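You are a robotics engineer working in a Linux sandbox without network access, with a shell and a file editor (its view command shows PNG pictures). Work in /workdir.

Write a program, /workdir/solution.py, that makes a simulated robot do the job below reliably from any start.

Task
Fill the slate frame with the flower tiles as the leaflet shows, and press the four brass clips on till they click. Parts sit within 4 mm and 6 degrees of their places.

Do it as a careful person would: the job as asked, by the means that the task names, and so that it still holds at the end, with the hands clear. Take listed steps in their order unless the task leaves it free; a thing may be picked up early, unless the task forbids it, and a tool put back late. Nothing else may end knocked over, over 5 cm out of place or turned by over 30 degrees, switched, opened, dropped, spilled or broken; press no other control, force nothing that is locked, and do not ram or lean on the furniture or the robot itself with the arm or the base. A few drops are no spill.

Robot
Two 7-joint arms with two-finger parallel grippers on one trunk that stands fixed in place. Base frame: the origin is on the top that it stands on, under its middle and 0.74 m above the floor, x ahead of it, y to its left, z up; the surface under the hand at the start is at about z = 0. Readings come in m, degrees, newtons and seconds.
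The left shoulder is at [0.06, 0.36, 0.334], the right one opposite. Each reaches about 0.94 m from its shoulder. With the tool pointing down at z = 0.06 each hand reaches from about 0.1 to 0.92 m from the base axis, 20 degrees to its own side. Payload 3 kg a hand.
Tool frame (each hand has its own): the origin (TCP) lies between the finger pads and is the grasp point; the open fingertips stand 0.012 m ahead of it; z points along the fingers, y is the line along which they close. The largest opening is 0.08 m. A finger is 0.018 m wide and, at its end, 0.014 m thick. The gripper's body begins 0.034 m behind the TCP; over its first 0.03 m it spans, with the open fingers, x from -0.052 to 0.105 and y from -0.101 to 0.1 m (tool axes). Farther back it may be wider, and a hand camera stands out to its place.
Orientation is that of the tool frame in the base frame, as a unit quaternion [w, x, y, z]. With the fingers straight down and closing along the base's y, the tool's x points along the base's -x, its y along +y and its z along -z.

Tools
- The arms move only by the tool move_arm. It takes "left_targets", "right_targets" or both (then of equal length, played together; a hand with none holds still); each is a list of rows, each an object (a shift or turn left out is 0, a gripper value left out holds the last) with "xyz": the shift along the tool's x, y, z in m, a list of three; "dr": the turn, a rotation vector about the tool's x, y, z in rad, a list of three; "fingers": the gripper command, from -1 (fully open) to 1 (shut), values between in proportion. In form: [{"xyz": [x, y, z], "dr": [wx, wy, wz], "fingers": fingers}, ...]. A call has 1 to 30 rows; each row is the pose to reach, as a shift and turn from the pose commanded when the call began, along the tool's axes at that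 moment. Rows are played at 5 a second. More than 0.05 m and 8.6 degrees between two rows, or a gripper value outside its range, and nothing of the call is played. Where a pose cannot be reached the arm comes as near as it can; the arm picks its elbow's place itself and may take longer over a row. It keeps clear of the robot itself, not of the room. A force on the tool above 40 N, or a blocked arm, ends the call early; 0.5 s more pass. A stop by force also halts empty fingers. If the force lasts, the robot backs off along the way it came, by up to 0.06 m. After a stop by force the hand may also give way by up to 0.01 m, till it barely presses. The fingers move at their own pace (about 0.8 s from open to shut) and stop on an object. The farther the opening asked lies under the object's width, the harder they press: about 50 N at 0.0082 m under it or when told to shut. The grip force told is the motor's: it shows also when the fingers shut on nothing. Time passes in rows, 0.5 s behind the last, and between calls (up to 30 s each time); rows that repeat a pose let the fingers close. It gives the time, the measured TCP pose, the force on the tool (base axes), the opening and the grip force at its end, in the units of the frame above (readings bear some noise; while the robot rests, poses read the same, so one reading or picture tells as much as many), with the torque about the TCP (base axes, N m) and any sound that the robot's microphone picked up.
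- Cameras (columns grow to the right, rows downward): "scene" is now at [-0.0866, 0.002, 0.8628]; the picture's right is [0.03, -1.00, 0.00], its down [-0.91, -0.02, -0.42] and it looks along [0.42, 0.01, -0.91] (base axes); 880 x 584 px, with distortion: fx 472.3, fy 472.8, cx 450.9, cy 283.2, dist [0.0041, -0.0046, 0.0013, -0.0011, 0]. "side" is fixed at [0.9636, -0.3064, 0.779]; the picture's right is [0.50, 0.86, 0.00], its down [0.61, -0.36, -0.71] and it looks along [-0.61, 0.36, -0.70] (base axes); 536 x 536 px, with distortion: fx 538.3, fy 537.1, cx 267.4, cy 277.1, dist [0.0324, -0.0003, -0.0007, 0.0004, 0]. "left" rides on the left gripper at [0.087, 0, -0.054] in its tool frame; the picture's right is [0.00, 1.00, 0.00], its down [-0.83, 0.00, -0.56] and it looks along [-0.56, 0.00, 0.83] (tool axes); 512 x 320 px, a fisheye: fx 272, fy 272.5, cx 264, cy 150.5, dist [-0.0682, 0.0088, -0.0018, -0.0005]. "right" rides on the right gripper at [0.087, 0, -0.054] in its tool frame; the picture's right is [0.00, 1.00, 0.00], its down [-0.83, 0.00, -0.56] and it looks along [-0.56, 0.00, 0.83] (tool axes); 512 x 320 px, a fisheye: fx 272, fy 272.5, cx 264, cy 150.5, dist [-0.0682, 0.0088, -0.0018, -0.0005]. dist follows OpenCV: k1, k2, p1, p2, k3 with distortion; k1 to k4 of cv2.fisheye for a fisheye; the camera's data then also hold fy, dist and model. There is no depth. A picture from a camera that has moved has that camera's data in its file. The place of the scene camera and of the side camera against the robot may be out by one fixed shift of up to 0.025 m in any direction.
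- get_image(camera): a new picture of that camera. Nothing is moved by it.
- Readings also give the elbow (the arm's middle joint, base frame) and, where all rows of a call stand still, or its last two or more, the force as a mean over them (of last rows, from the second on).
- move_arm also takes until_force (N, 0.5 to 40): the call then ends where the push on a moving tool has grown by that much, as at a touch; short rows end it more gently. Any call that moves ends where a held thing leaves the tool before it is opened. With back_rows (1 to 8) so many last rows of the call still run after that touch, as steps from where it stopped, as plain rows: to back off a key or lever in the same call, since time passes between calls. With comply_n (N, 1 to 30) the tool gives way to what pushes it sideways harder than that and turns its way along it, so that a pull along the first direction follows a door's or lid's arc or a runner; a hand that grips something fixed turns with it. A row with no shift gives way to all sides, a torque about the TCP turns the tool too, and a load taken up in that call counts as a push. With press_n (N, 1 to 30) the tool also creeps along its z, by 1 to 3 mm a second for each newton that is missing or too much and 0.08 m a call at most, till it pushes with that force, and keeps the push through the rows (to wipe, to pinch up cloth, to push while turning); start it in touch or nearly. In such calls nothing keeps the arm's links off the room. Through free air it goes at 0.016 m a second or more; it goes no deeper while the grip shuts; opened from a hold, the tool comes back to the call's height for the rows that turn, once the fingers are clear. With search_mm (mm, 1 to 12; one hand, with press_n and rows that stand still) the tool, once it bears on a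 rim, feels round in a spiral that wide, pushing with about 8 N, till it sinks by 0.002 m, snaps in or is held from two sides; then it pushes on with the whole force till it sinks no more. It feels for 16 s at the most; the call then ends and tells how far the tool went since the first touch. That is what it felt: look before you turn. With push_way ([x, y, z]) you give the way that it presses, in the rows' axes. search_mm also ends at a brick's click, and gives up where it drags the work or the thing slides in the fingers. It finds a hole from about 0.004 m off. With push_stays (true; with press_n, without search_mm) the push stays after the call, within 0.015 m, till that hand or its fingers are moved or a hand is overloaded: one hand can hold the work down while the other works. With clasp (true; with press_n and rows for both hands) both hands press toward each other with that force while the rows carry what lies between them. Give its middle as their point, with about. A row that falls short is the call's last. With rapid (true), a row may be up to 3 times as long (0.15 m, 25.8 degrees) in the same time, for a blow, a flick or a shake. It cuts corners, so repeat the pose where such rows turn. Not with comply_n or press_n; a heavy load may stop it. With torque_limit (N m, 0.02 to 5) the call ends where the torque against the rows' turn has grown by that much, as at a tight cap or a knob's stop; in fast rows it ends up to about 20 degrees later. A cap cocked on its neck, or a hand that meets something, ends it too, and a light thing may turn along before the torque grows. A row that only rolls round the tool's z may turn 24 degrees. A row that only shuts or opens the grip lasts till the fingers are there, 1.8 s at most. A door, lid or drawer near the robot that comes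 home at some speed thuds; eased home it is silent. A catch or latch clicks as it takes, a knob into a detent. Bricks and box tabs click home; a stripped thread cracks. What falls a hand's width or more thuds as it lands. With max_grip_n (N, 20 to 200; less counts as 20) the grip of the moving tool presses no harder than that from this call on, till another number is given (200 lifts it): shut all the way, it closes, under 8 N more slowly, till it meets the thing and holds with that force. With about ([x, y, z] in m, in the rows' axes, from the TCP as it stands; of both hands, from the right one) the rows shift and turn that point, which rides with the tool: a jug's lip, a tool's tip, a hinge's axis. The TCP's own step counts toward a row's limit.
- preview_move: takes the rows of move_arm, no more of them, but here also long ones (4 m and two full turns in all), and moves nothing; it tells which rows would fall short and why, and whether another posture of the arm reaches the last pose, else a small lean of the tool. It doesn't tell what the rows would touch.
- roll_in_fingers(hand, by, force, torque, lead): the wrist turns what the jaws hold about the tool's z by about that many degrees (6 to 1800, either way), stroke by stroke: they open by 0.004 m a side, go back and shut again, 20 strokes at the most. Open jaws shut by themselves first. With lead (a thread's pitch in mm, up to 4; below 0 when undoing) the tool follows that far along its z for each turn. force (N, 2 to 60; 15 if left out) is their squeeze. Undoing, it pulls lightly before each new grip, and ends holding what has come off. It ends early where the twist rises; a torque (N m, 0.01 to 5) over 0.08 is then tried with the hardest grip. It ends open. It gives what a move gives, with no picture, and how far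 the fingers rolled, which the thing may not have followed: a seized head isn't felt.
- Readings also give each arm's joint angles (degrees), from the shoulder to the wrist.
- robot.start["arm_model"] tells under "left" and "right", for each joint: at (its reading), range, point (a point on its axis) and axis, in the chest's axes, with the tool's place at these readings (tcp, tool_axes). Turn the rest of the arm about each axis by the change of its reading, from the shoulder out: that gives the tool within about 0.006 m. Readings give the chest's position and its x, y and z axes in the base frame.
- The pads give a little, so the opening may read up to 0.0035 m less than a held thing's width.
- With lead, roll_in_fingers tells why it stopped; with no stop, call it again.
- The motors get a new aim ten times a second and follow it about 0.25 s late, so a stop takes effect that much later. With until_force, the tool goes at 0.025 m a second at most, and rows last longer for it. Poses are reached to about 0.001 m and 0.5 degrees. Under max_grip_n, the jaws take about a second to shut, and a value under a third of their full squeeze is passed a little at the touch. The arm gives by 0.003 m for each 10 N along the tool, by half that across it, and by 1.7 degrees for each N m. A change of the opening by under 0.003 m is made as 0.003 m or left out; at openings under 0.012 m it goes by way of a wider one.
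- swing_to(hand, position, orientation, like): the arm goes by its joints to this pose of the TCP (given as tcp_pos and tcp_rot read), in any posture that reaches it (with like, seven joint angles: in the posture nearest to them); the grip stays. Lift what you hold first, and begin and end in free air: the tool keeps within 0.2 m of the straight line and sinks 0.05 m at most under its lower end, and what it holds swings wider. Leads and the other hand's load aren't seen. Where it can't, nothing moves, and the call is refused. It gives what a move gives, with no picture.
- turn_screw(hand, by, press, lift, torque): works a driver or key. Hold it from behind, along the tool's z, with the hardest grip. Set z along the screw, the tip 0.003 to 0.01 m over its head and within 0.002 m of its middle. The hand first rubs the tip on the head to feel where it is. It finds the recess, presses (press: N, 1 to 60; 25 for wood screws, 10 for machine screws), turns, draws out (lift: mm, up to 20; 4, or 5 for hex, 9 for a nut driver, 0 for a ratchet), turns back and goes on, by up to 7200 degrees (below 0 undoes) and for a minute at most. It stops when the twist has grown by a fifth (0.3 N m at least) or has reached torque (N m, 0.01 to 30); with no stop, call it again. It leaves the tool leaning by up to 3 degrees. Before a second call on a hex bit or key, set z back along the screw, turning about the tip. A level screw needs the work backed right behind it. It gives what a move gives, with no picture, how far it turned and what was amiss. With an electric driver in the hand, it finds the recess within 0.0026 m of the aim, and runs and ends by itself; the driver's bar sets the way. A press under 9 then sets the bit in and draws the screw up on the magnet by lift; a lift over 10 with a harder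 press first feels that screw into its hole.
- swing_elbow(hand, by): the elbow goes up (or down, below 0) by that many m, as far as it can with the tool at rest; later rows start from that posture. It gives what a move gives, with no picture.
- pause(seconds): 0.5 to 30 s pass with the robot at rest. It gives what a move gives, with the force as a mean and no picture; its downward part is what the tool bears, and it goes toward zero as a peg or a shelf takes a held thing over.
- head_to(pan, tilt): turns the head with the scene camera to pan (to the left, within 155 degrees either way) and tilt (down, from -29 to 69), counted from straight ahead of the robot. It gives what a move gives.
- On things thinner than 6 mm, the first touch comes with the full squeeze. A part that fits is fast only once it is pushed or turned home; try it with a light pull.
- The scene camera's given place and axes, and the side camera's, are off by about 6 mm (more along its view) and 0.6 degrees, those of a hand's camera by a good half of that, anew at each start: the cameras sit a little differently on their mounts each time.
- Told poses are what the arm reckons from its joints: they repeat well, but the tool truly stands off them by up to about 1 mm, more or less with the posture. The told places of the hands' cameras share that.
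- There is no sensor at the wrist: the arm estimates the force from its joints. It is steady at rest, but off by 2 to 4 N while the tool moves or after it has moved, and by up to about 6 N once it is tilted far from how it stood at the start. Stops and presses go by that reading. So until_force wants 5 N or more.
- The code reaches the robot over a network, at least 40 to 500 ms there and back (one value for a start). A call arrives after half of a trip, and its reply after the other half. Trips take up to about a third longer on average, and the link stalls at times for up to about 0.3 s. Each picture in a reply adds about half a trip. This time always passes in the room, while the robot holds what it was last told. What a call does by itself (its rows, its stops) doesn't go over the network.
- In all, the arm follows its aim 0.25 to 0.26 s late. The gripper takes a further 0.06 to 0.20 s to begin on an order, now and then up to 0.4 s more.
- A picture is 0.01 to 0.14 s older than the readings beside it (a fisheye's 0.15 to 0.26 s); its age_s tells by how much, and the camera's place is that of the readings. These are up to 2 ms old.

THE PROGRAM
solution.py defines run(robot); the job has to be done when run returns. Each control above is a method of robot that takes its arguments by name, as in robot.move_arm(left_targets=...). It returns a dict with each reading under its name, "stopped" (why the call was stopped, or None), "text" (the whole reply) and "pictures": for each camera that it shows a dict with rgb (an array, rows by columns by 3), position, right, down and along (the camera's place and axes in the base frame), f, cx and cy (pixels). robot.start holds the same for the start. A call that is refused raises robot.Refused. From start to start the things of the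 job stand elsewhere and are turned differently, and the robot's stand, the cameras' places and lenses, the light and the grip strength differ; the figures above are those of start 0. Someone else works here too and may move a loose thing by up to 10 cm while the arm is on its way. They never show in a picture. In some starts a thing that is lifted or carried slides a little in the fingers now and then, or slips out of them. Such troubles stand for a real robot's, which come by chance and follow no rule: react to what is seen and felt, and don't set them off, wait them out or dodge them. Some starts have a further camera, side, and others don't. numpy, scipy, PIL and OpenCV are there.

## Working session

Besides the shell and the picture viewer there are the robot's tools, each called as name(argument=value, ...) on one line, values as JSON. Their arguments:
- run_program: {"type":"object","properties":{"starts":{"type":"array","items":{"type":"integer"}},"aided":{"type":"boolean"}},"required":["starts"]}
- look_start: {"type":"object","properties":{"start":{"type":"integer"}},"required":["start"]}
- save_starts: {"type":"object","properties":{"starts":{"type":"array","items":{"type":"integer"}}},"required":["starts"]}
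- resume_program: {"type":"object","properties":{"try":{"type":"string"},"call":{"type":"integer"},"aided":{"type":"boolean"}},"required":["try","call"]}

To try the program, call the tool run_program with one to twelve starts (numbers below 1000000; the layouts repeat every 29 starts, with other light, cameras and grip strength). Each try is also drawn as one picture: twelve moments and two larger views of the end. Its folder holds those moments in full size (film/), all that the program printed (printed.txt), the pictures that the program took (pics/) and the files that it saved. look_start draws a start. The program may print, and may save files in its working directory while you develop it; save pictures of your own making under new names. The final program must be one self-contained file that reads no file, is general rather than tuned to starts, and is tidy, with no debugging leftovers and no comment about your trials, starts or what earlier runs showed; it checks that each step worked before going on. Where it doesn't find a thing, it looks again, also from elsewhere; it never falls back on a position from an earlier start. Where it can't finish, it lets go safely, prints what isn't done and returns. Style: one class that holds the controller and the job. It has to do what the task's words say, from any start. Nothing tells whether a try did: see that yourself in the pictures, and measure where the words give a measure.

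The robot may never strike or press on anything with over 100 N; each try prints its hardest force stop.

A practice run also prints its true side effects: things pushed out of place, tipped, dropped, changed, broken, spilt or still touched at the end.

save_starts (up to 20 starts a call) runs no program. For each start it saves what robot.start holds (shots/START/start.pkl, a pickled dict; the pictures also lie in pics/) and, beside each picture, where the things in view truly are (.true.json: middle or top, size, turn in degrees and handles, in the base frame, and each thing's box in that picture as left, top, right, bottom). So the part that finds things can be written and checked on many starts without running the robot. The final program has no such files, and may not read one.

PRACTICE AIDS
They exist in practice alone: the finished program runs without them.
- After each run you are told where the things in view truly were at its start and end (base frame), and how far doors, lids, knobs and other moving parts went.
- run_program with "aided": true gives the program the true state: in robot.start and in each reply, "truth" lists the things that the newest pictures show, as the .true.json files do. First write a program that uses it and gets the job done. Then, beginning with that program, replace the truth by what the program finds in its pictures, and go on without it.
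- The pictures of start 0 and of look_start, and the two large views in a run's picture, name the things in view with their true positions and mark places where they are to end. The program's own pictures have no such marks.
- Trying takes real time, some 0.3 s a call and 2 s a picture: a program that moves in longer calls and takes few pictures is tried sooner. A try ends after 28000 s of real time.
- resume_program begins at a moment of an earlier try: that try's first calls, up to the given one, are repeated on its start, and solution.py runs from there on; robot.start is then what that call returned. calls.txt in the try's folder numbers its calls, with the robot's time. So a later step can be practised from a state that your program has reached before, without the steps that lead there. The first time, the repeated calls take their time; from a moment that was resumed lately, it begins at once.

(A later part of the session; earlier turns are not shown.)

```bash
cd /workdir && cat src/b_vision.py src/bb_find.py
```

```text
# ---------------------------------------------------------------------------------- pictures

def camera_pose(picture):
    left, _, right = np.linalg.svd(np.array([picture[key] for key in ("right", "down", "along")]).T)
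    return pose(picture["position"], left @ right)


def make_view(hand, picture, told_mount, mount_error, opening):
    """A hand camera's picture with its corrected pose and a mask of what the gripper covers."""
    told = camera_pose(picture)
    rgb = picture["rgb"].astype(np.float32)
    view = SimpleNamespace(
        hand=hand, rgb=rgb, camera=nudged(told, mount_error),
        tool=told @ inverse(told_mount), focal=np.array([picture["f"], picture["fy"]]),
        centre=np.array([picture["cx"], picture["cy"]]), lens=np.r_[picture["dist"][::-1], 1.])
    view.covered = gripper_mask(view, opening)
    return view


def project(view, points, camera=None):
    """The pixels at which the fisheye shows points."""
    camera = view.camera if camera is None else camera
    local = (points - camera[:3, 3]) @ camera[:3, :3]
    radius = np.hypot(local[..., 0], local[..., 1]) + 1e-12
    angle = np.minimum(np.arctan2(radius, local[..., 2]), 1.5)
    scale = angle * np.polyval(view.lens, angle ** 2) / radius
    return local[..., :2] * scale[..., None] * view.focal + view.centre


def slant(view, place):
    """The tangent of the angle between the plumb line and the line of sight to a place."""
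    return apart(view.camera, place) / (view.camera[2, 3] - place[2, 3])


def sample(image, pixels, method=cv2.INTER_LINEAR, beyond=0):
    pixels = pixels.astype(np.float32)
    return cv2.remap(image, pixels[..., 0], pixels[..., 1], method, borderValue=beyond)


def is_covered(view, pixels):
    found = sample(view.covered, pixels.reshape(-1, 1, 2) if pixels.ndim < 3 else pixels,
                   cv2.INTER_NEAREST, beyond=1)
    return found.reshape(pixels.shape[:-1]) > 0


def gripper_mask(view, opening, margin=.003):
    mask = np.zeros(view.rgb.shape[:2], np.uint8)
    for side in (-1, 1):
        for back, front, half, thick in ((-.008, FINGER_TIP, .009, .014), (-.034, -.008, .011, .028)):
            block = [(x, side * (opening / 2 + y), z) for x in (-half - margin, half + margin)
                     for y in np.linspace(-margin, thick + margin, 4)
                     for z in np.linspace(back - margin, front + margin, 4)]
            pixels = project(view, apply(view.tool, block)).astype(np.int32)
            cv2.fillConvexPoly(mask, cv2.convexHull(pixels), 1)
    across = np.linspace(-.11, .11, 21)
    body = [(.022, y, -.031) for y in across] + [(.022, y, -.08) for y in across[::-1]]
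    cv2.fillPoly(mask, [project(view, apply(view.tool, body)).astype(np.int32)], 1)
    rows, columns = np.indices(mask.shape)
    mask[np.hypot(*((np.dstack([columns, rows]) - view.centre) / view.focal).T).T > .97] = 1
    mask[:3] = mask[-3:] = mask[:, :3] = mask[:, -3:] = 1
    return mask


def chroma(logs):
    return np.stack([logs[..., 0] - logs[..., 1], logs[..., 1] - logs[..., 2]], -1)


# ---------------------------------------------------------------------------------- exact poses

def prism_contour(corners, section, count, eye, glazed=False, hemmed=()):
    """Points on an upright prism's outline as seen from eye, their outward normals, and their doubt.

    Of hemmed sides only the top edge shows. A glazed wall that is seen flatly mirrors its
    surroundings, so that the edge may show anywhere on it.
    """
    normals = side_normals(corners)
    ahead = ((eye[:2] - corners) * normals).sum(1)
    outermost = section[np.arctan2(section[:, 0] - ahead[:, None], eye[2] - section[:, 1]).argmax(1)]
    mirrors = (ahead > 0) & (ahead < GRAZE * eye[2]) & glazed
    outermost[mirrors] = 0, TILE_THICK / 2
    vague = mirrors * ahead / eye[2] * TILE_THICK / 2
    outermost[list(hemmed)], vague[list(hemmed)] = (-.0002, TILE_THICK - .0002), 0
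    shares = .07 + .86 * (np.arange(count)[:, None] + .5) / count
    points = [at_height(a + (b - a) * shares + normal * out, z)
              for a, b, normal, (out, z) in zip(corners, np.roll(corners, -1, 0), normals, outermost)]
    return np.vstack(points), at_height(np.repeat(normals, count, 0), 0.), np.repeat(vague, count)


def contour(name, eye, hemmed):
    """Like prism_contour for a whole part; also tells which points belong to the frame's pins."""
    prisms = [prism_contour(OUTLINES[name], *SECTIONS.get(name, SECTIONS["tile"]), eye, name in CELLS, hemmed)]
    if name == "frame":
        prisms += [prism_contour(circle(PIN_RADIUS, 12) + pin, *SECTIONS["pin"], eye) for pin in PINS]
    points, normals, vague = (np.concatenate(column) for column in zip(*prisms))
    return points, normals, vague, np.arange(len(points)) >= len(prisms[0][0])


def behind_grip(name, place, points, eye):
    """Which points a tile's knob and flower, or a clip's hat, hide from the eye."""
    points, eye = apply(inverse(place), points), apply(inverse(place), eye)
    hidden = np.zeros(len(points), bool)
    for radius, z in GRIPS.get(name, GRIPS["tile"]):
        share = (z - points[:, 2]) / (eye[2] - points[:, 2])
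        crossing = points[:, :2] + share[:, None] * (eye[:2] - points[:, :2])
        hidden |= (share > 0) & (np.linalg.norm(crossing, axis=1) < radius + .0015)
    return hidden


def hidden_by(parts, points, eye):
    """Which points are hidden by tiles and clips, given as pairs of name and pose."""
    hidden = np.zeros(len(points), bool)
    for name, place in parts:
        local, local_eye = apply(inverse(place), points), apply(inverse(place), eye)
        for z in (0., BRIM_THICK if name == "clip" else TILE_THICK):
            share = (z - local[:, 2]) / (local_eye[2] - local[:, 2])
            crossing = local + share[:, None] * (local_eye - local)
            hidden |= (z - local[:, 2] > .0025) & (outside(OUTLINES[name], crossing) < .002)
        hidden |= behind_grip(name, place, points, eye)
    return hidden


def frame_contrast(profiles, on_pin):
    """The contrast along colour profiles that run from the slate to wood, or from a pin to the slate."""
    red, green, blue = np.moveaxis((profiles + 12) ** 2, 2, 0)
    bright = red + green
    slate = np.median(np.where(on_pin, bright[:, -1] / blue[:, -1], bright[:, 0] / blue[:, 0]))
    warmth = (bright - .9 * slate * blue) / bright.mean(1)[:, None]
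    warmth[on_pin] *= -(bright.mean(1)[:, None] / bright)[on_pin] ** .8
    return (warmth[:, 4:] - warmth[:, :-4]) / .12


def part_contrast(profiles):
    """The contrast along colour profiles that run out of a part, and how well it suits the part's edge.

    Inside an edge lies the part's own colour, and outside that colour doesn't come back, as it
    does behind a glint.
    """
    tint = chroma(np.log(profiles + 12))
    foreign = np.linalg.norm(tint - np.median(tint[:, :2].reshape(-1, 2), 0), axis=2)
    beyond = np.minimum.accumulate(foreign[:, ::-1], 1)[:, ::-1]
    inner, outer = foreign[:, :-4], foreign[:, 4:]
    suits = (outer > inner) / (1 + (inner / .6) ** 2) * ((beyond[:, 4:] + .02) / (outer + .02)) ** 2
    return np.linalg.norm(tint[:, 4:] - tint[:, :-4], axis=2) / .05, suits


def find_edges(view, name, place, camera, reach, others, hemmed):
    """Where the picture shows the part's edges, within reach (pixels) of where they're expected."""
    eye = camera[:3, 3]
    local, normals, vague, on_pin = contour(name, apply(inverse(place), eye), hemmed)
    points = apply(place, local)
    pixels = project(view, points, camera)
    seen = ~(is_covered(view, pixels) | behind_grip(name, place, points, eye)
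             | hidden_by(others, points, eye) | (on_pin & (reach > 5)))
    if not seen.any():
        return None
    along = project(view, apply(place, local + 1e-4 * np.cross(UP, normals)), camera) - pixels
    along /= np.linalg.norm(along, axis=1)[:, None]
    across = np.c_[-along[:, 1], along[:, 0]]
    offsets = np.arange(-reach - 2, reach + 2.1, .5)
    lines = pixels[seen, None] + offsets[:, None] * across[seen, None]
    profiles = np.maximum(sum(sample(view.rgb, lines + shift * along[seen, None], cv2.INTER_CUBIC)
                              for shift in (-1, 0, 1)) / 3, 0)
    if name == "frame":
        contrast = frame_contrast(profiles, on_pin[seen])
        suits = np.ones_like(contrast)
    else:
        contrast, suits = part_contrast(profiles)
    before, peak, after, offsets = contrast[:, :-2], contrast[:, 1:-1], contrast[:, 2:], offsets[3:-3]
    score = ((peak > 1) & (peak >= before) & (peak >= after)) * peak * suits[:, 1:-1] * np.exp(-.5 * (offsets / reach) ** 2)
    shifts = offsets + .25 * (before - after) / np.minimum(before - 2 * peak + after, -1e-6)
    shift, sharp = shifts[np.arange(len(score)), score.argmax(1)], score.max(1) > 0
    found = np.flatnonzero(seen)[sharp]
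    vague = vague[found] * view.focal[0] / np.linalg.norm(points[found] - eye, axis=1)
    return SimpleNamespace(view=view, expected=(seen & ~on_pin).sum(), local=local[found], across=across[found],
                           on_pin=on_pin[found], noise=np.hypot(1, 3 * vague),
                           pixels=pixels[found] + shift[sharp, None] * across[found])


def fit(views, name, guess, spread, reaches=(6, 3, 2, 2), others=(), hemmed=(), pivot=None, mount_spread=(0,) * 6):
    """The pose that lays a part's edges on those in the pictures.

    It may differ from the guess by about spread: shifts and turns in the axes of the pivot, or in
    the part's own. Fitted along are the swell of outlines by blur, the arm's small error in each of
    several views, and with a mount_spread the camera's place on the hand. The result also tells
    which share of the expected edge points was met (support), and how uncertain the pose is (doubt).
    """
    spread = np.r_[spread, mount_spread, SWELL, SWELL * (name == "frame"),
                   np.full(3 * len(views), ARM_ERROR * (len(views) > 1))]
    free = np.flatnonzero(spread)
    step, doubt, support, edges = np.zeros(len(spread)), spread.copy(), 0., {}
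    pivot = guess if pivot is None else pivot
    offset = inverse(pivot) @ guess

    def posed(trial):
        return nudged(pivot, trial[:6]) @ offset

    def camera(trial, i):
        return pose(trial[14 + 3 * i:17 + 3 * i]) @ nudged(views[i].camera, trial[6:12])

    def misfit(trial):
        place = posed(trial)
        return np.concatenate([
            (((project(e.view, apply(place, e.local), camera(trial, i)) - e.pixels) * e.across).sum(1)
             + trial[12 + e.on_pin]) / e.noise for i, e in edges.items()])

    for reach in reaches:
        edges = {i: find_edges(view, name, posed(step), camera(step, i), reach, others, hemmed)
                 for i, view in enumerate(views)}
        edges = {i: e for i, e in edges.items() if e}
        if sum(len(e.local) for e in edges.values()) < 6:
            support = 0.
            break
        for _ in range(4):
            errors = misfit(step)
            slopes = np.array([misfit(step + 1e-3 * unit) - errors for unit in np.diag(spread)[free]]).T / 1e-3
            weights = 1 / (1 + (errors / max(.6, reach / 5)) ** 2) / NOISE ** 2
            normal = slopes.T @ (slopes * weights[:, None]) + np.eye(len(free))
            step[free] -= spread[free] * np.linalg.solve(
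                normal, slopes.T @ (weights * errors) + step[free] / spread[free])
        met = (np.abs(misfit(step)) < 1.2) & ~np.concatenate([e.on_pin for e in edges.values()])
        support = met.sum() / max(sum(e.expected for e in edges.values()), 1)
        doubt[free] = spread[free] * np.sqrt(np.diag(np.linalg.inv(normal)))
    return SimpleNamespace(pose=posed(step), mount=step[6:12], support=support, doubt=doubt[:6],
                           edges=edges, step=step)


# ---------------------------------------------------------------------------------- finding parts

def top_view(view, size=560):
    """The picture laid flat on the plane of the tiles' tops, out to 50 degrees from the plumb line."""
    eye = view.camera[:3, 3]
    step = 2.4 * (eye[2] - MAP_HEIGHT) / size
    places = eye[:2] + step * (np.dstack(np.indices((size, size))) - size / 2)
    pixels = project(view, np.dstack([places, np.full((size, size), MAP_HEIGHT)]))
    seen = ~is_covered(view, pixels) & (np.linalg.norm(places - eye[:2], axis=2) < step * (size / 2 - 2))
    logs = np.log(sample(cv2.GaussianBlur(view.rgb, (0, 0), .8), pixels) + 12)
    return SimpleNamespace(eye=eye, step=step, places=places, seen=seen, tint=chroma(logs), shade=logs.mean(2))


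def wood_tint(flat):
    """The tint of the board, which fills most of what lies under the camera."""
    near = flat.seen & (np.linalg.norm(flat.places - flat.eye[:2], axis=2) < .4 * flat.eye[2])
    tints = flat.tint[near]
    return np.median(tints[tints.sum(1) > np.percentile(tints.sum(1), 80) - .2], 0)


def surfaces(flat, wood):
    """A mask for each surface in a top view."""
    tints = flat.tint[flat.seen] - wood
    nearest = np.full(flat.seen.shape, -1)
    nearest[flat.seen] = np.argmin([segment_distance(tints, *np.float32(ends)) for ends in TINTS.values()], 0)
    masks = {name: nearest == i for i, name in enumerate(TINTS)}
    bright = flat.shade - np.median(flat.shade[masks["wood"]] if masks["wood"].any() else flat.shade)
    masks["frame"], masks["paper"] = masks["grey"] & (bright < -.3), masks["grey"] & (bright > -.15)
    masks["clip"] = masks["yellow"]
    return masks


def morph(flat, mask, operation, width):
    size = 2 * int(width / flat.step / 2) + 1
    return cv2.morphologyEx(mask.astype(np.uint8), operation, cv2.getStructuringElement(cv2.MORPH_ELLIPSE, (size, size)))


def resting_ways(name):
    """The ways in which a part may lie: rotations, heights of its origin, and how unusual each is."""
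    if name == "clip":
        rests = [((0, 0), z, .02 * abs(z - BOARD_TOP)) for z in SURFACES]
    elif name == "frame":
        rests = [((0, 0), BOARD_TOP, 0.)] + [(.13 * way, BOARD_TOP, .001) for way in circle(1, 4)]
    else:
        rests = [((0, 0), z, .02 * abs(z - BOARD_TOP)) for z in SURFACES]
        rests += [(tilt * way, z, .002 * tilt) for tilt, z in ((.18, .007), (.36, .011)) for way in circle(1, 12)]
    yaws = {"clip": [0], "frame": range(0, 180, 2)}.get(name, range(0, 360, 5))
    return [np.array(column) for column in zip(*(
        (turn([*tilt, 0]) @ turn(UP * np.radians(yaw)), z, odd) for tilt, z, odd in rests for yaw in yaws))]


def likely_poses(name, flat, rim, sure):
    """Poses, best first and with their misfits, that explain how far a blob's rim reaches each way."""
    rotations, heights, odd = RESTS[name if name in RESTS else "tile"]
    thick = {"frame": RIM, "clip": BRIM_THICK}.get(name, TILE_THICK)
    body = np.vstack([at_height(OUTLINES[name], z) for z in (0, thick)]
                     + [at_height(circle(HAT_RADIUS, 12), CLIP_HEIGHT)] * (name == "clip"))
    ways = circle(1, 36)
    reach = rim @ ways.T
    valid = reach[sure].max(0, initial=-9) > reach.max(0) - flat.step / 2
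    valid &= reach[~sure].max(0, initial=-9) < reach.max(0) - flat.step / 2
    if valid.sum() < 20:
        return []
    ways, reach, eye = ways[valid], reach.max(0)[valid], flat.eye
    scale = ((eye[2] - heights) / (eye[2] - MAP_HEIGHT))[:, None]
    origins = eye[:2] + ((rim.min(0) + rim.max(0)) / 2 - eye[:2]) * scale
    turned = body @ rotations.transpose(0, 2, 1)
    solver = np.linalg.pinv(ways)
    for _ in range(3):
        shrink = (eye[2] - MAP_HEIGHT) / (eye[2] - heights[:, None] - turned[..., 2])
        shadow = eye[:2] + (turned[..., :2] + origins[:, None] - eye[:2]) * shrink[..., None]
        errors = reach + flat.step / 2 - (shadow @ ways.T).max(1)
        origins = origins + errors @ solver.T * scale
    errors -= np.clip(np.median(errors, 1), -flat.step, flat.step)[:, None]
    misfits = np.abs(errors).mean(1) + odd
    poses = []
    for i in np.argsort(misfits)[:200]:
        place = pose([*origins[i], heights[i]], rotations[i])
        if all(np.linalg.norm(difference(place, other)[3:]) > .5 for other, _ in poses):
            poses.append((place, misfits[i]))
    return poses[:4]


def sightings(flat, masks, name):
    """Where a top view seems to show a part: for each blob its likely poses, best blob first."""
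    area = cv2.contourArea(OUTLINES[name].astype(np.float32))
    mask = morph(flat, masks[name], cv2.MORPH_OPEN, .009 if name == "frame" else .004)
    versions = [mask, morph(flat, mask, cv2.MORPH_CLOSE, .04 if name == "frame" else .012)]
    unsure = morph(flat, ~flat.seen, cv2.MORPH_DILATE, 5 * flat.step) > 0
    found = []
    for version in versions:
        for outline in cv2.findContours(version, cv2.RETR_EXTERNAL, cv2.CHAIN_APPROX_NONE)[0]:
            if .45 < cv2.contourArea(cv2.convexHull(outline)) * flat.step ** 2 / area < 2.2:
                columns, rows = outline[:, 0].T
                found.append(likely_poses(name, flat, flat.places[rows, columns], ~unsure[rows, columns]))
    distinct = []
    for poses in sorted(filter(None, found), key=lambda poses: poses[0][1]):
        if all(apart(poses[0][0], other[0][0]) > .02 for other in distinct):
            distinct.append(poses)
    return distinct


def leaflet_foot(flat, masks):
    """How far ahead the leaflet's foot is at each place where a top view shows it."""
    paper = morph(flat, morph(flat, masks["paper"], cv2.MORPH_CLOSE, .02), cv2.MORPH_OPEN, .035)
    paper &= flat.places[..., 0] > flat.eye[0] + .1
    nearest = flat.places[paper.argmax(0)[paper.any(0)], 0, 0]
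    return flat.eye[0] + (nearest - flat.eye[0]) * flat.eye[2] / (flat.eye[2] - MAP_HEIGHT)


def fleck_contrast(view, frame):
    """How much darker the frame's floor is at its flecks than it would be the other way round."""
    spots = np.array([FLECKS, -FLECKS]).reshape(-1, 1, 2)
    shades = []
    for radii in ((.001, .002, .003), (.008, .010, .012)):
        points = spots + np.vstack([circle(radius, 16) for radius in radii])
        pixels = project(view, apply(frame, np.dstack([points, np.full(points.shape[:2], FLOOR)])))
        shades.append(np.log(sample(view.rgb, pixels).mean(2) + 1).mean(1))
    darker = np.clip(shades[1] - shades[0], -.03, .03) * ~is_covered(view, pixels).any(1)
    return darker[:len(FLECKS)].sum() - darker[len(FLECKS):].sum()


RESTS = {name: resting_ways(name) for name in ("frame", "tile", "clip")}
```

```bash
cd /workdir && cat src/c_arm.py src/d_control.py src/e_look.py
```

```text
# ---------------------------------------------------------------------------------- the arms

def make_arm(model, chest):
    axes = np.array(model["axis"])
    return SimpleNamespace(rest=np.radians(model["at"]), limits=np.radians(model["range"]),
                           points=np.array(model["point"]) + chest,
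                           axes=axes / np.linalg.norm(axes, axis=1)[:, None],
                           tool=pose(np.array(model["tcp"]) + chest, np.array(model["tool_axes"]).T))


def forward(arm, angles):
    """The tool's pose, and a point and the direction of each joint's axis."""
    rotation, shift, points, axes = np.eye(3), np.zeros(3), [], []
    for point, axis, change in zip(arm.points, arm.axes, angles - arm.rest):
        points.append(rotation @ point + shift)
        axes.append(rotation @ axis)
        rotation = rotation @ turn(axis * change)
        shift = points[-1] - rotation @ point
    return pose(shift, rotation) @ arm.tool, np.array(points), np.array(axes)


def posture(arm, target):
    """Joint angles that reach a tool pose with the elbow up and the arm little twisted, or None."""
    way = target[:2, 3] - arm.points[0, :2]
    angles = np.radians([0., 10, 0, 130, 0, 40, 0])
    angles[0] = np.arctan2(way[1], way[0]) * arm.axes[0, 2]
    roll = np.radians(yaw_of(inverse(forward(arm, angles)[0]) @ target)) * (arm.axes[6] @ arm.tool[:3, 2])
    middle = arm.limits[6].mean()
    angles[6] = (roll - middle + np.pi) % (2 * np.pi) - np.pi + middle
    twists = [2, 4]
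    for _ in range(25):
        tool, points, axes = forward(arm, angles)
        error = np.r_[target[:3, 3] - tool[:3, 3],
                      .3 * cv2.Rodrigues(target[:3, :3] @ tool[:3, :3].T)[0].ravel()]
        left, values, right = np.linalg.svd(np.vstack([np.cross(axes, tool[:3, 3] - points).T, .3 * axes.T]))
        step = right[:6].T @ (values / (values ** 2 + 1e-5) * (error @ left))
        idle = right[6]
        step -= idle * (idle[twists] @ (angles + step)[twists]) / (idle[twists] @ idle[twists] + .02)
        if np.linalg.norm(error) < 3e-4 and np.abs(step).max() < .02:
            return angles if joint_room(arm, angles) > .03 else None
        angles = angles + step * min(1, .4 / np.abs(step).max())
    return None


def joint_room(arm, angles):
    return min((angles - arm.limits[:, 0]).min(), (arm.limits[:, 1] - angles).min())


def links(arm, angles):
    """The tool's pose and the arm's links as capsules (end, end, radius), from the wrist inward."""
    tool, points, axes = forward(arm, angles)
    shoulder, elbow, wrist = points[0], points[3], points[4]
    return tool, [(*apply(tool, [(0, 0, -.11), (0, 0, -.24)]), .055), (wrist, points[6], .06),
                  (elbow, wrist, .075), (elbow - .06 * axes[3], elbow + .06 * axes[3], .065),
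                  (shoulder, elbow, .07), (shoulder - .065 * axes[1], shoulder + .065 * axes[1], .062),
                  *foot_of(arm)]


def foot_of(arm):
    foot = arm.points[0] * [1, 1, 0]
    return [(foot, foot + .25 * UP, .06), (foot, foot + .03 * UP, .07)]


def other_hand(hand):
    return HANDS[1 - HANDS.index(hand)]


def gripper_blocks(opening):
    """The gripper as boxes (least corner, greatest corner) in the tool's axes; the fingers come last."""
    half = opening / 2
    blocks = [((-.023, -.103, -.06), (.023, .103, -.034)), ((-.032, -.107, -.125), (.032, .107, -.06)),
              ((-.054, -.019, -.084), (0, .019, -.043)), ((0, -.017, -.105), (.116, .017, -.048))]
    for side in (-1, 1):
        for x, thick, back, front in ((.011, .026, -.034, -.014), (.009, .019, -.014, 0), (.009, .014, 0, FINGER_TIP)):
            near, far = sorted((side * half, side * (half + thick)))
            blocks.append(((-x, near, back), (x, far, front)))
    return np.array(blocks)


def balls(start, end, radius, spacing=.02):
    """A capsule as rows of x, y, z and radius."""
    count = int(np.linalg.norm(np.subtract(end, start)) / spacing) + 2
    return np.c_[np.linspace(start, end, count), np.full(count, radius)]


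def part_balls(name, place):
    """A part as rows of x, y, z and radius."""
    if name == "clip":
        local = np.array([(0, 0, .008, .011), (0, 0, -.003, BRIM_RADIUS)])
    elif name == "frame":
        rim = at_height(rectangle(FRAME_HALF - .006), RIM - .006)
        local = np.vstack([balls(rim[i - 1], rim[i], .007, .008) for i in range(4)]
                          + [(*pin, PIN_TOP - .003, .004) for pin in PINS])
    else:
        rim = at_height(shrunk(OUTLINES[name], .004), .004)
        local = np.vstack([balls(rim[i - 1], rim[i], .005, .01) for i in range(4)]
                          + [(0, 0, TILE_HEIGHT - .011, FLOWER_RADIUS)])
    return np.c_[apply(place, local[:, :3]), local[:, 3]]


def block_distance(blocks, points):
    """Each point's distance from the nearest of some boxes."""
    beyond = np.maximum(blocks[:, :1] - points, points - blocks[:, 1:])
    return np.linalg.norm(np.maximum(beyond, 0), axis=2).min(0)


class Setback(Exception):
    """A step didn't work; the job looks again and tries anew."""


class TileFitter:
    """Drives the two arms and does the job."""

    def __init__(self, robot):
        self.robot = robot
        self.readings = dict(robot.start)
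        chest = np.array(robot.start["chest position"])
        self.arms = {hand: make_arm(robot.start["arm_model"][hand], chest) for hand in HANDS}
        self.told_mounts = {hand: inverse(self.tool(hand)) @ camera_pose(robot.start["pictures"][hand])
                            for hand in HANDS}
        self.mount_errors = {hand: np.zeros(6) for hand in HANDS}
        self.aims = {hand: self.tool(hand) for hand in HANDS}
        self.woods = {}
        self.leaflet = level((.52, 0, 0))
        self.parts = {}
        self.fitted = []
        self.load = None
        self.tried = []

    # ------------------------------------------------------------------------------ readings

    def tool(self, hand):
        w, x, y, z = self.readings[hand + "_tcp_rot"]
        return pose(self.readings[hand + "_tcp_pos"], Rotation.from_quat([x, y, z, w]).as_matrix())

    def angles(self, hand):
        return np.radians(self.readings[hand + "_joint angles"])

    def opening(self, hand):
        return self.readings[hand + "_grip_width"]

    def look(self, hand):
        picture = self.robot.get_image(camera=hand)["pictures"][hand]
        return make_view(hand, picture, self.told_mounts[hand], self.mount_errors[hand], self.opening(hand))

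    # ------------------------------------------------------------------------------ moves

    def play(self, hand, rows, **options):
        reply = self.robot.move_arm(**{hand + "_targets": rows}, **options)
        self.readings.update(reply)
        if reply["stopped"] or "press_n" in options:
            self.aims[hand] = self.tool(hand)
        return reply

    def move(self, hand, target, pace=.02, **options):
        """A short straight move, pace metres a row."""
        step, self.aims[hand] = difference(self.aims[hand], target), target
        count = int(np.clip(np.ceil(max(np.linalg.norm(step[:3]) / pace, np.linalg.norm(step[3:]) / .1)), 1, 30))
        rows = [{"xyz": list(step[:3] * i / count), "dr": list(step[3:] * i / count)}
                for i in range(1, count + 1)]
        return self.play(hand, rows, **options)

    def set_fingers(self, hand, opening, **options):
        self.play(hand, [{"fingers": 1 - 2 * opening / FULL_OPENING}] * 3, **options)

    def swing(self, hand, target, angles):
        x, y, z, w = Rotation.from_matrix(target[:3, :3]).as_quat()
        try:
            self.readings.update(self.robot.swing_to(hand=hand, position=list(target[:3, 3]),
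                                                     orientation=[w, x, y, z], like=list(np.degrees(angles))))
        except self.robot.Refused:
            raise Setback("the arm found no way to a pose") from None
        self.aims[hand] = target
        if np.linalg.norm(self.tool(hand)[:3, 3] - target[:3, 3]) > .004:
            self.aims[hand] = self.tool(hand)
            raise Setback("the arm was stopped on its way")

    # ------------------------------------------------------------------------------ room to move

    def obstacles(self, hand, without=(), other_angles=None):
        """The post, the other arm and the parts as balls."""
        other = other_hand(hand)
        tool, capsules = links(self.arms[other], self.angles(other) if other_angles is None else other_angles)
        capsules += [(*apply(tool, [(x, -.07, -.07), (x, .07, -.07)]), .06) for x in (0, .06)]
        return np.vstack([balls(start, end, radius + .02) for start, end, radius in capsules]
                         + [balls(*capsule) for capsule in [*POST, *foot_of(self.arms[hand])]]
                         + [part_balls(kind_of(name), place) for name, place in self.parts.items()
                            if name not in without])

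    def load_balls(self, hand):
        """What a hand holds, as balls in the tool's axes."""
        return part_balls(kind_of(self.load.name), self.load.held) if self.load and self.load.hand == hand else ()

    def clearance(self, hand, angles, obstacles, opening, load=()):
        """How near the arm, and the balls of a load in the tool's axes, come to anything."""
        tool, capsules = links(self.arms[hand], angles)
        centres, radii = obstacles[:, :3], obstacles[:, 3]
        blocks = gripper_blocks(opening)
        local = apply(inverse(tool), centres)
        gaps = [(block_distance(blocks, local) - radii).min()]
        gaps += [(segment_distance(centres, start, end) - radii).min() - radius
                 for start, end, radius in capsules[:2]]
        far = np.linalg.norm(centres[:, :2] - self.arms[hand].points[0, :2], axis=1) > .1
        gaps += [(segment_distance(centres[far], start, end) - radii[far]).min() - radius
                 for start, end, radius in capsules[2:4]]
        corners = apply(tool, np.array([list(product(*block.T)) for block in blocks]))
        gaps.append(corners[:-6, :, 2].min() - BOARD_TOP)
        rounded = [np.c_[corners.reshape(-1, 3), np.zeros(8 * len(blocks))], balls(*capsules[0], 1.)]
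        if len(load):
            gaps.append((cdist(load[:, :3], local) - load[:, 3:] - radii).min())
            rounded.append(np.c_[apply(tool, load[:, :3]), load[:, 3]])
        rounded = np.vstack(rounded)
        x, _, z = apply(inverse(self.leaflet), rounded[:, :3]).T
        gaps.append(((LEAFLET_SLOPE * z - x) / np.hypot(1, LEAFLET_SLOPE) - rounded[:, 3]).min())
        return min(gaps)

    def detours(self, hand, start, target):
        """Lists of stops between two tool poses, the shortest first."""
        foot = self.arms[hand].points[0] * [1, 1, 0]
        yield []
        for rise in (.025, .06, .12):
            yield [raised(start, rise)]
            yield [raised(target, rise)]
            yield [raised(start, rise), raised(target, rise)]
        for radius, rise in product((.36, .43, .3), (.03, .1, .2)):
            stops = []
            for end in (start, target):
                way = (end[:3, 3] - foot) * [1, 1, 0]
                stops.append(pose(foot + radius * way / np.linalg.norm(way) + UP * (end[2, 3] + rise),
                                  pointing(heading(end))))
            yield stops[:1]
            yield stops[1:]
            yield stops
            yield [raised(start, rise), *stops, raised(target, rise)]

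    def travel(self, hand, target):
        """Swing the arm to a tool pose by a way that keeps clear of everything known."""
        arm, opening, obstacles = self.arms[hand], self.opening(hand), self.obstacles(hand)
        load = self.load_balls(hand)

        def room(angles):
            return self.clearance(hand, angles, obstacles, opening, load)

        first, last = self.angles(hand), posture(arm, target)
        if last is None:
            raise Setback("a pose is out of reach")
        needed = min(.015, .7 * room(first), .7 * room(last), room(first) - .001)
        lowest = min(self.tool(hand)[2, 3], target[2, 3]) - .012
        for stops in self.detours(hand, self.tool(hand), target):
            postures = [first] + [posture(arm, stop) for stop in stops] + [last]
            if any(angles is None for angles in postures):
                continue
            way = [angles for a, b in zip(postures, postures[1:])
                   for angles in np.linspace(a, b, int(np.abs(b - a)[:4].max() / .04 + np.abs(b - a).max() / .2) + 3)]
            if all(room(angles) >= needed and forward(arm, angles)[0][2, 3] > lowest for angles in way):
                for stop, angles in zip([*stops, target], postures[1:]):
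                    self.swing(hand, stop, angles)
                return
        raise Setback("no clear way was found")

    def can_reach(self, hand, target):
        """Whether the robot itself finds a clear posture for a tool pose."""
        step = difference(self.aims[hand], target)
        text = self.robot.preview_move(**{hand + "_targets": [{"xyz": list(step[:3]), "dr": list(step[3:])}]})["text"]
        return "every row is in reach" in text or "another posture of the arm reaches" in text

    def lift(self, hand):
        self.move(hand, lifted(self.aims[hand], self.load_balls(hand)), .008)

    def parking(self, hand):
        side = np.sign(self.arms[hand].points[0, 1])
        return pose(self.arms[hand].points[0] * [1, 1, 0] + [.2, .32 * side, .3], pointing(58 * side))

    def park(self, hand):
        if np.linalg.norm(difference(self.tool(hand), self.parking(hand))) > .05:
            self.travel(hand, self.parking(hand))

    def take_turn(self, hand):
        """Get the other arm out of this one's way."""
        self.park(other_hand(hand))

    # ------------------------------------------------------------------------------ looking

    def gaze(self, hand, targets):
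        """A picture from the first of some tool poses that the arm gets to, as a list of one or none."""
        for target in targets:
            angles = posture(self.arms[hand], target)
            if angles is None or self.clearance(hand, angles, self.obstacles(hand), self.opening(hand)) < .015:
                continue
            try:
                self.travel(hand, target)
            except Setback:
                continue
            return [self.look(hand)]
        return []

    def others(self, name):
        """The tiles and clips that may hide some of a part."""
        found = [(kind_of(other), place) for other, place in self.parts.items() if other not in (name, "frame")]
        if self.load and self.load.name != name:
            found.append((kind_of(self.load.name), self.tool(self.load.hand) @ self.load.held))
        return found

    def settled(self, views, name, guess):
        """A part's fit from a rough guess. If it seems to lie flat, it is put on the nearest surface."""
        kind = kind_of(name)
        others = [(other, place) for other, place in self.others(name) if .025 < apart(place, guess) < .2]
        spread = {"frame": (.01, .01, .003, .05, .05, .05), "clip": (.006, .006, .008, 0, 0, 0)}.get(
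            kind, (.006, .006, .008, .15, .15, .1))
        found = fit(views, kind, guess, spread, (9, 5, 3, 2), others)
        height = min(SURFACES, key=lambda z: abs(z - found.pose[2, 3]))
        if tilt_of(found.pose) < (3 if kind == "frame" else 7):
            eye, origin = views[-1].camera[:3, 3], found.pose[:3, 3]
            upright = level(eye + (origin - eye) * (eye[2] - height) / (eye[2] - origin[2]), yaw_of(found.pose))
            flat = fit(views, kind, upright, np.multiply(spread, (1, 1, 0, 0, 0, 1)), (4, 2, 2), others)
            if flat.support > found.support - .2:
                return flat
        return found

    def mapped(self, view):
        """A picture's top view and the masks of the surfaces in it."""
        if not hasattr(view, "flat"):
            view.flat = top_view(view)
            view.masks = surfaces(view.flat, self.woods.setdefault(view.hand, wood_tint(view.flat)))
        return view.flat, view.masks

    def recognise(self, view, name):
        """What a picture shows that is shaped and coloured like a part, as fits with a merit."""
        found = []
        for poses in sightings(*self.mapped(view), kind_of(name))[:6 if kind_of(name) == "clip" else 3]:
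            x, y, _ = poses[0][0][:3, 3]
            if not (.08 < x < self.leaflet[0, 3] + .01 and abs(y) < .7):
                continue
            for guess, misfit in poses:
                if misfit < min(poses[0][1] + .0007, .006):
                    result = self.settled([view], name, guess)
                    result.merit = result.support - 100 * misfit - .2 * slant(view, guess)
                    found += [result] * bool(result.support > .5)
        return sorted(found, key=lambda result: -result.merit)

    def overview(self, hand, shift):
        """Pictures straight down on this hand's half of the board."""
        self.take_turn(hand)
        self.set_fingers(hand, 0.)
        side, views = np.sign(self.arms[hand].points[0, 1]), []
        for y in (.39, .13):
            views += self.gaze(hand, [pose((x + shift[0], side * y + shift[1], .3), pointing(0, 32)) for x in (.37, .41)])
        return views[::-1]

    def survey(self, names):
        """Find parts on the board, looking from other places too while some are missing."""
        views = []
        for shift in ((0, 0), (-.04, .08), (.03, -.08)):
            views += [view for hand in HANDS for view in self.overview(hand, shift)]
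            feet = [x for view in views for x in leaflet_foot(*self.mapped(view))]
            if len(feet) > 50:
                self.leaflet = level((np.percentile(feet, 10), 0, 0))
            self.parts = {name: place for name, place in self.parts.items() if name not in names}
            seen = {kind: sorted((found for view in views for found in self.recognise(view, kind)),
                                 key=lambda found: -found.merit) for kind in {kind_of(name) for name in names}}
            for name in names:
                for found in seen[kind_of(name)]:
                    near = sorted((view for view in views if slant(view, found.pose) < 1.1),
                                  key=lambda view: -slant(view, found.pose))
                    place = self.settled(near, name, found.pose).pose if near else found.pose
                    if self.is_new(name, place):
                        self.parts[name] = place
                        break
            if all(name in self.parts for name in names):
                return

    def is_new(self, name, place):
        """Whether a part seen at a place can't be some other part that is known."""
        return name not in CLIPS or all(apart(place, other) > .026 for _, other in self.others(name))

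    def circle_frame(self, hand):
        """Pictures of the frame from all the sides that the hand can turn to."""
        self.take_turn(hand)
        centre, foot = self.parts["frame"][:3, 3], self.arms[hand].points[0]
        bearing, views = np.arctan2(centre[1] - foot[1], centre[0] - foot[0]), []
        for offset in (-80, -10, 60, 130, 185):
            yaw = bearing - np.radians(offset) * np.sign(foot[1])
            views += self.gaze(hand, [
                pose(centre + turn(UP * yaw) @ [.02, 0, 0] + turn(UP * bearing) @ [out, 0, height],
                     pointing(np.degrees(yaw), lean))
                for height, out, lean in product((.15, .19), (0, .05, -.05), (10, 25))])
        return views

    def calibrate(self, hand):
        """Learn how the camera sits on the hand from pictures of the frame, and return them."""
        views = self.circle_frame(hand)
        frame = self.parts["frame"]
        frame = pose([*frame[:2, 3], BOARD_TOP], frame[:3, :3])
        found = fit(views, "frame", frame, (.01, .01, .0005, .05, .05, .05), (14, 8, 4, 2.5, 2.5),
                    self.others("frame"), mount_spread=(.004,) * 3 + (.008,) * 3)
        if len(views) < 3 or found.support < .45:
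            raise Setback("the frame wasn't seen well enough")
        self.mount_errors[hand] = difference(pose(), nudged(nudged(pose(), self.mount_errors[hand]), found.mount))
        self.place_frame(found.pose)
        for view in views:
            view.camera = nudged(view.camera, found.mount)
        return views

    def place_frame(self, frame):
        """Note where the frame is; what is fitted to it goes with it."""
        change = frame @ inverse(self.parts["frame"])
        for name in ("frame", *self.fitted):
            self.parts[name] = change @ self.parts[name]

    def follow_frame(self, view):
        """Bring the frame's place up to date from a picture."""
        for reaches, scale in (((5, 3, 2, 2), 1), ((20, 12, 6, 3, 2), 4)):
            found = fit([view], "frame", self.parts["frame"], (.002 * scale, .002 * scale, 0, 0, 0, .01 * scale),
                        reaches, self.others("frame"))
            if found.support > .45:
                self.place_frame(found.pose)
                return
        raise Setback("the frame isn't where it was")
```

```bash
cd /workdir && cat src/f_job.py
```

```text
    # ------------------------------------------------------------------------------ planning

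    def ease(self, hand, tool, obstacles, opening):
        """How much room the arm has at a tool pose and on the ways in and out; below zero if none."""
        arm, room = self.arms[hand], .03
        for stop in [tool, backed(tool, HOVER)] + [lifted(tool)] * bool(tilt_of(tool) < 160):
            angles = posture(arm, stop)
            if angles is None:
                return -1.
            room = min(room, self.clearance(hand, angles, obstacles, opening), .08 * joint_room(arm, angles))
            if room < 0:
                break
        return room / (1 + .3 * angles[4] ** 2)

    def surroundings(self, hand, name):
        """The obstacles that a hand meets when it handles a part, with the other arm parked."""
        other = other_hand(hand)
        return self.obstacles(hand, [name], posture(self.arms[other], self.parking(other)))

    def holds(self, name, place, ways, opening):
        """The ease of those ways (hand, yaw, lean) to hold a part at a place that leave room."""
        obstacles = {hand: self.surroundings(hand, name) for hand in HANDS}
        eases = {way: self.ease(way[0], place @ grasp(name, *way[1:]), obstacles[way[0]], opening) for way in ways}
        return {way: ease for way, ease in eases.items() if ease > .002}

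    def choose(self, name, eases):
        """The easiest way that the robot can reach, shunning those near one that has failed."""
        def merit(way):
            failures = sum(way[0] == hand and abs((way[1] - yaw + 180) % 360 - 180) < 25 for hand, yaw, _ in self.tried)
            return eases[way] * .5 ** failures / (1 + abs(way[2]) / 30)

        for way in sorted(eases, key=merit, reverse=True)[:12]:
            self.take_turn(way[0])
            if self.can_reach(way[0], self.parts[name] @ grasp(name, *way[1:])):
                return way
        return None

    def goal(self, name):
        if name in CELLS:
            return self.parts["frame"] @ pose([*KNOBS[name], FLOOR])
        return self.parts["frame"] @ pose([*PINS[CLIPS.index(name)], RIM])

    def direct_ways(self, name, place, at_goal):
        """The ways to take a part from a place that also serve at its goal, and leave room enough."""
        if name in CLIPS:
            eases = self.holds(name, place, product({way[0] for way in at_goal}, YAWS, [0]), CLIP_GRIP.approach)
        else:
            eases = self.holds(name, place, at_goal, TILE_GRIP.approach)
            eases = {way: 1.5 / (1 / ease + 1 / at_goal[way]) for way, ease in eases.items()}
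        return {way: ease for way, ease in eases.items() if ease > .004}

    def plan(self, name):
        """A way to take a part, whether it can go straight to its goal so, and the ways that serve there."""
        at_goal = self.holds(name, self.goal(name), product(HANDS, YAWS, [0]), grip_of(name).release)
        if not at_goal:
            raise Setback("no hand has room at the frame")
        place = self.parts[name]
        way = is_flat(place) and self.choose(name, self.direct_ways(name, place, at_goal))
        if way:
            return way, True, at_goal
        eases = {}
        for leans in LEANS:
            eases.update(self.holds(name, place, product(HANDS, YAWS, leans), grip_of(name).approach))
            if leans is LEANS[-1] or max(eases.values(), default=0) > .008 and len(self.tried) < 3:
                way = self.choose(name, eases)
                if way:
                    return way, False, at_goal
        raise Setback("no hand has room to take it")

    def free_spot(self, grip, at_goal):
        """A pose on the board to set the load down at with a grip, so that it can be taken anew for its goal."""
        hand, name = self.load.hand, self.load.name
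        frame, foot = self.parts["frame"], self.leaflet[0, 3]
        spots = np.array(list(product(foot - np.arange(.06, .29, .02), frame[1, 3] + np.arange(-.3, .31, .02))))
        things = np.vstack([part_balls(kind_of(other), place) for other, place in self.parts.items()])
        room = (cdist(spots, things[:, :2]) - things[:, 3]).min(1) - np.linalg.norm(OUTLINES[kind_of(name)], axis=1).max()
        room[outside(OUTLINES["frame"], apply(inverse(frame), at_height(spots, 0.))) < 0] = -1
        obstacles = self.obstacles(hand)
        for i in np.argsort(.04 * np.abs(spots[:, 1]) - np.minimum(room, .025))[:60]:
            if room[i] < .004:
                continue
            places = [level([*spots[i], BOARD_TOP], yaw) for yaw in YAWS[::2]]
            eases = [self.ease(hand, place @ grip, obstacles, grip_of(name).release) for place in places]
            for j in np.argsort(eases)[::-1][:4]:
                if (eases[j] > .006 and self.direct_ways(name, places[j], at_goal)
                        and self.can_reach(hand, places[j] @ grip)):
                    return places[j]
        raise Setback("no free spot was found on the board")

    # ------------------------------------------------------------------------------ handling

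    def find_again(self, name, views):
        """Bring a part's place up to date from close pictures."""
        last = self.parts[name]
        found = self.settled(views, name, last)
        if len(views) == 1 or found.support < .7:
            rivals = [rival for rival in self.recognise(views[-1], name) if self.is_new(name, rival.pose)]
            found = max([found, *rivals], key=lambda result: result.support + .08 * (result is found))
        if found.support < .5:
            del self.parts[name]
            raise Setback("it isn't where it was")
        self.parts[name] = found.pose
        change = difference(last, found.pose)
        if np.linalg.norm(change[:3]) > .015 or np.linalg.norm(change[3:6 if name in CELLS else 5]) > .2:
            raise Setback("it lies otherwise than was thought")

    def take(self, name, hand, grip):
        """Grasp a part and lift it; tell whether it sits in the hand as planned."""
        self.set_fingers(hand, grip_of(name).approach)
        planned, handle = self.parts[name], UP * grip_of(name).height
        self.travel(hand, backed(planned @ grip, HOVER))
        views = []
        for back in (.032, 0):
            views.append(self.look(hand))
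            self.find_again(name, views)
            tool = pose(apply(self.parts[name], handle) - apply(planned, handle)) @ planned @ grip
            self.move(hand, backed(tool, back), .005, until_force=TOUCH + 3)
            if np.linalg.norm(difference(self.tool(hand), backed(tool, back))[:3]) > .003:
                raise Setback("the fingers didn't get to it")
        self.set_fingers(hand, 0.)
        narrowest, widest = grip_of(name).widths
        if not narrowest < self.opening(hand) < widest:
            raise Setback("the grasp missed")
        place = self.parts.pop(name)
        held = inverse(self.tool(hand)) @ place
        held[1, 3] -= apply(held, handle)[1]
        self.load = SimpleNamespace(name=name, hand=hand, held=held, width=self.opening(hand))
        self.measure_load(self.look(hand), (.0015, .001, 0, 0, 0, .04 * (name in CELLS)), (8, 4, 2, 2))
        self.lift(hand)
        return is_flat(place) and is_flat(planned)

    def check_grip(self):
        if self.opening(self.load.hand) < self.load.width / 2:
            self.load = None
            raise Setback("it slipped out of the fingers")

    def measure_load(self, view, spread, reaches):
        """Bring the load's place in the hand up to date from a picture."""
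        self.check_grip()
        load = self.load
        found = fit([view], kind_of(load.name), view.tool @ load.held, spread, reaches, pivot=view.tool)
        if found.support > .4:
            load.held = inverse(view.tool) @ found.pose
        return found.support > .4

    def let_go(self):
        """Open the fingers and lift them off the load."""
        load, self.load = self.load, None
        self.parts[load.name] = self.tool(load.hand) @ load.held
        self.set_fingers(load.hand, grip_of(load.name).release)
        self.move(load.hand, backed(self.aims[load.hand], HOVER), .01)

    def lower(self, place, **options):
        """Bring the load down on a place till it touches; tell how far above the place that is."""
        hand, held = self.load.hand, self.load.held
        self.move(hand, raised(place, -.006) @ inverse(held), .003, until_force=TOUCH, **options)
        return (self.tool(hand) @ held)[2, 3] - place[2, 3]

    def set_down(self, way, at_goal):
        """Put the load on a free spot of the board."""
        hand, name = self.load.hand, self.load.name
        grip = grasp(name, way[1], np.clip(way[2], -24, 52))
        spot = self.free_spot(grip, at_goal)
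        self.travel(hand, lifted(spot @ grip, self.load_balls(hand)))
        self.check_grip()
        self.move(hand, raised(spot @ grip, .025), .006, until_force=TOUCH)
        self.move(hand, raised(spot @ grip, -.006), .004, until_force=TOUCH)
        self.let_go()
        self.parts[name] = spot

    def turned_goal(self, yaw):
        return self.goal(self.load.name) @ level((0, 0, 0), yaw)

    def insert(self):
        """Put the load in its cell or on its pin."""
        hand, name, yaw = self.load.hand, self.load.name, 0
        if name in CLIPS:
            obstacles = self.obstacles(hand)
            yaw = max(YAWS, key=lambda yaw: self.ease(
                hand, self.turned_goal(yaw) @ inverse(self.load.held), obstacles, CLIP_GRIP.release))
        goal = self.turned_goal(yaw)
        self.travel(hand, raised(goal, CARRY_HEIGHT - goal[2, 3]) @ inverse(self.load.held))
        for _ in range(2):
            view = self.look(hand)
            if not self.measure_load(view, (.0005, .0005, .004, 0, .03 * (name in CELLS), .01 * (name in CELLS)), (12, 6, 3, 2)):
                raise Setback("it can't be made out in the fingers")
            self.follow_frame(view)
            self.move(hand, raised(self.turned_goal(yaw), .013) @ inverse(self.load.held), .005, until_force=TOUCH)
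        goal = self.turned_goal(yaw)
        gap = self.lower(goal)
        self.robot.say("gap", name, gap)
        if gap > .0055:
            self.play(hand, [{}] * 2, press_n=10, search_mm=4)
            gap = (self.tool(hand) @ self.load.held)[2, 3] - goal[2, 3]
            self.robot.say("gap after search", name, gap)
        if gap > (.0025 if name in CELLS else .0055):
            raise Setback("it didn't go in")
        if name in CLIPS:
            self.press_home(hand)
        self.let_go()

    def press_home(self, hand):
        """Push the clip in the hand ever harder, till it clicks."""
        for _ in range(12):
            reply = self.move(hand, backed(self.aims[hand], -.002), .001)
            if reply.get("heard") in ("snap", "click"):
                return
            if reply["stopped"]:
                break
        raise Setback("it didn't click")

    def seat(self, name, views, spread):
        """A laid tile's fit, and whether it lies in its cell."""
        cell = CELLS[name]
        beside = (cell + np.roll(cell, -1, 0)) / 2 + .005 * side_normals(cell)
        hemmed = [i for i, point in enumerate(beside)
                  if all(outside(CELLS[other], point) > 0 for other in CELLS if other not in self.fitted)]
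        found = fit(views, name, self.goal(name), spread, others=self.others(name), hemmed=hemmed)
        off = difference(self.goal(name), found.pose)
        self.robot.say("seat", name, round(found.support, 2), (off * ([1e3] * 3 + [57.3] * 3)).round(1))
        return found.support > .4 and np.linalg.norm(off[:3]) < .003 and np.linalg.norm(off[3:]) < .07

    # ------------------------------------------------------------------------------ the job

    def fit_part(self, name):
        """One go at bringing a part to its goal, or to a spot from where the next go can."""
        if name not in self.parts:
            self.survey([part for part in (*TILE_ORDER, *CLIPS) if part not in self.fitted])
        if name not in self.parts:
            raise Setback("it wasn't found")
        way, direct, at_goal = self.plan(name)
        self.robot.say("plan", name, way, direct)
        self.tried.append(way)
        hand = way[0]
        flat = self.take(name, hand, grasp(name, *way[1:]))
        try:
            if direct and flat:
                self.insert()
        except Setback as setback:
            print(f"{name}: {setback}")
            if not self.load:
                raise
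            self.lift(hand)
        if self.load:
            self.set_down(way, at_goal)
            return
        if name in CELLS:
            view = self.look(hand)
            self.follow_frame(view)
            if not self.seat(name, [view], (.002, .002, 0, 0, 0, .03)):
                raise Setback("it doesn't lie in its cell")
        self.parts[name] = self.goal(name)
        self.fitted.append(name)

    def get_clear(self):
        """Let go of everything without dropping it, and lift both hands."""
        if self.load:
            hand = self.load.hand
            self.move(hand, raised(self.aims[hand], -.1), .004, until_force=TOUCH)
            self.let_go()
        for hand in HANDS:
            if self.tool(hand)[2, 3] < CARRY_HEIGHT + TILE_GRIP.height - .01:
                if self.readings[hand + "_grasp_force"] > 5:
                    self.set_fingers(hand, max(self.opening(hand) + .01, CLIP_GRIP.approach))
                self.move(hand, backed(self.aims[hand], .03), .01)
                self.lift(hand)

    def insist(self, label, step, is_done, goes=8):
        """Repeat a step till it is done, getting clear after each setback."""
        self.tried = []
        for _ in range(goes):
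            if is_done():
                break
            try:
                step()
            except Setback as setback:
                print(f"{label}: {setback}")
                self.get_clear()
        return is_done()

    def overhang(self):
        """How far the frame has to move ahead for all its pins to be well over the board."""
        return self.leaflet[0, 3] - .33 - apply(self.parts["frame"], at_height(PINS, RIM))[:, 0].min()

    def push_frame(self):
        """Slide the frame ahead, with the fingertips in its recess against the far wall."""
        frame = self.parts["frame"]
        normals = at_height(side_normals(rectangle(RECESS_HALF)), 0.)
        normal = normals[(normals @ frame[0, :3]).argmax()]
        tip = apply(frame, normal * (np.r_[RECESS_HALF, 0] - .014) + UP * (FLOOR + FINGER_TIP))
        way = frame[:3, :3] @ normal * [1, 1, 0]
        shift = way / way[0] * (self.overhang() + .012)
        yaw = np.degrees(np.arctan2(way[1], way[0]))
        options = [(hand, pose(tip, pointing(yaw + about))) for hand in HANDS for about in (0, 180)]

        def ease(option):
            hand, tool = option
            return min(self.ease(hand, stop, self.surroundings(hand, "frame"), .05) for stop in (tool, pose(shift) @ tool))

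        hand, tool = max(options, key=ease)
        self.take_turn(hand)
        self.set_fingers(hand, .05)
        self.travel(hand, raised(tool, HOVER))
        self.follow_frame(self.look(hand))
        tool = self.parts["frame"] @ inverse(frame) @ tool
        self.move(hand, raised(tool, .015), .005, until_force=TOUCH)
        self.move(hand, raised(tool, -.02), .003, until_force=TOUCH)
        if self.tool(hand)[2, 3] > BOARD_TOP + FLOOR + FINGER_TIP + .004:
            raise Setback("the fingers didn't get into the frame")
        self.move(hand, raised(self.aims[hand], .0015))
        self.move(hand, pose(shift) @ self.aims[hand], .004, until_force=20)
        self.move(hand, pose(-.002 * way) @ self.aims[hand])
        self.lift(hand)

    def prepare(self):
        """Find the frame, learn the cameras on it, and get it to rest firmly on the board."""
        self.survey(["frame", *TILE_ORDER])
        if "frame" not in self.parts:
            raise Setback("the frame wasn't found")
        views = [view for hand in HANDS for view in self.calibrate(hand)]
        if self.overhang() > 0:
            self.push_frame()
            return
        frame = self.parts["frame"]
        evidence = sum(fleck_contrast(view, frame) for view in views) / len(views)
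        self.robot.say("flecks", evidence, yaw_of(frame))
        if evidence + .005 * frame[0, 1] < 0:
            self.parts["frame"] = frame @ level((0, 0, 0), 180)
        self.survey([*TILE_ORDER, *CLIPS])
        self.ready = True

    def run(self):
        for hand in HANDS:
            self.move(hand, raised(self.tool(hand), max(0, .34 - self.tool(hand)[2, 3])), .04)
        self.ready = False
        if self.insist("frame", self.prepare, lambda: self.ready, 5):
            for name in (*TILE_ORDER, *CLIPS):
                if not self.insist(name, lambda: self.fit_part(name), lambda: name in self.fitted):
                    break
        for hand in HANDS:
            self.park(hand)
        missing = [name for name in (*TILE_ORDER, *CLIPS) if name not in self.fitted]
        print("Not done: " + ", ".join(missing) if missing else "All tiles and clips are fitted.")


def run(robot):
    TileFitter(robot).run()
```

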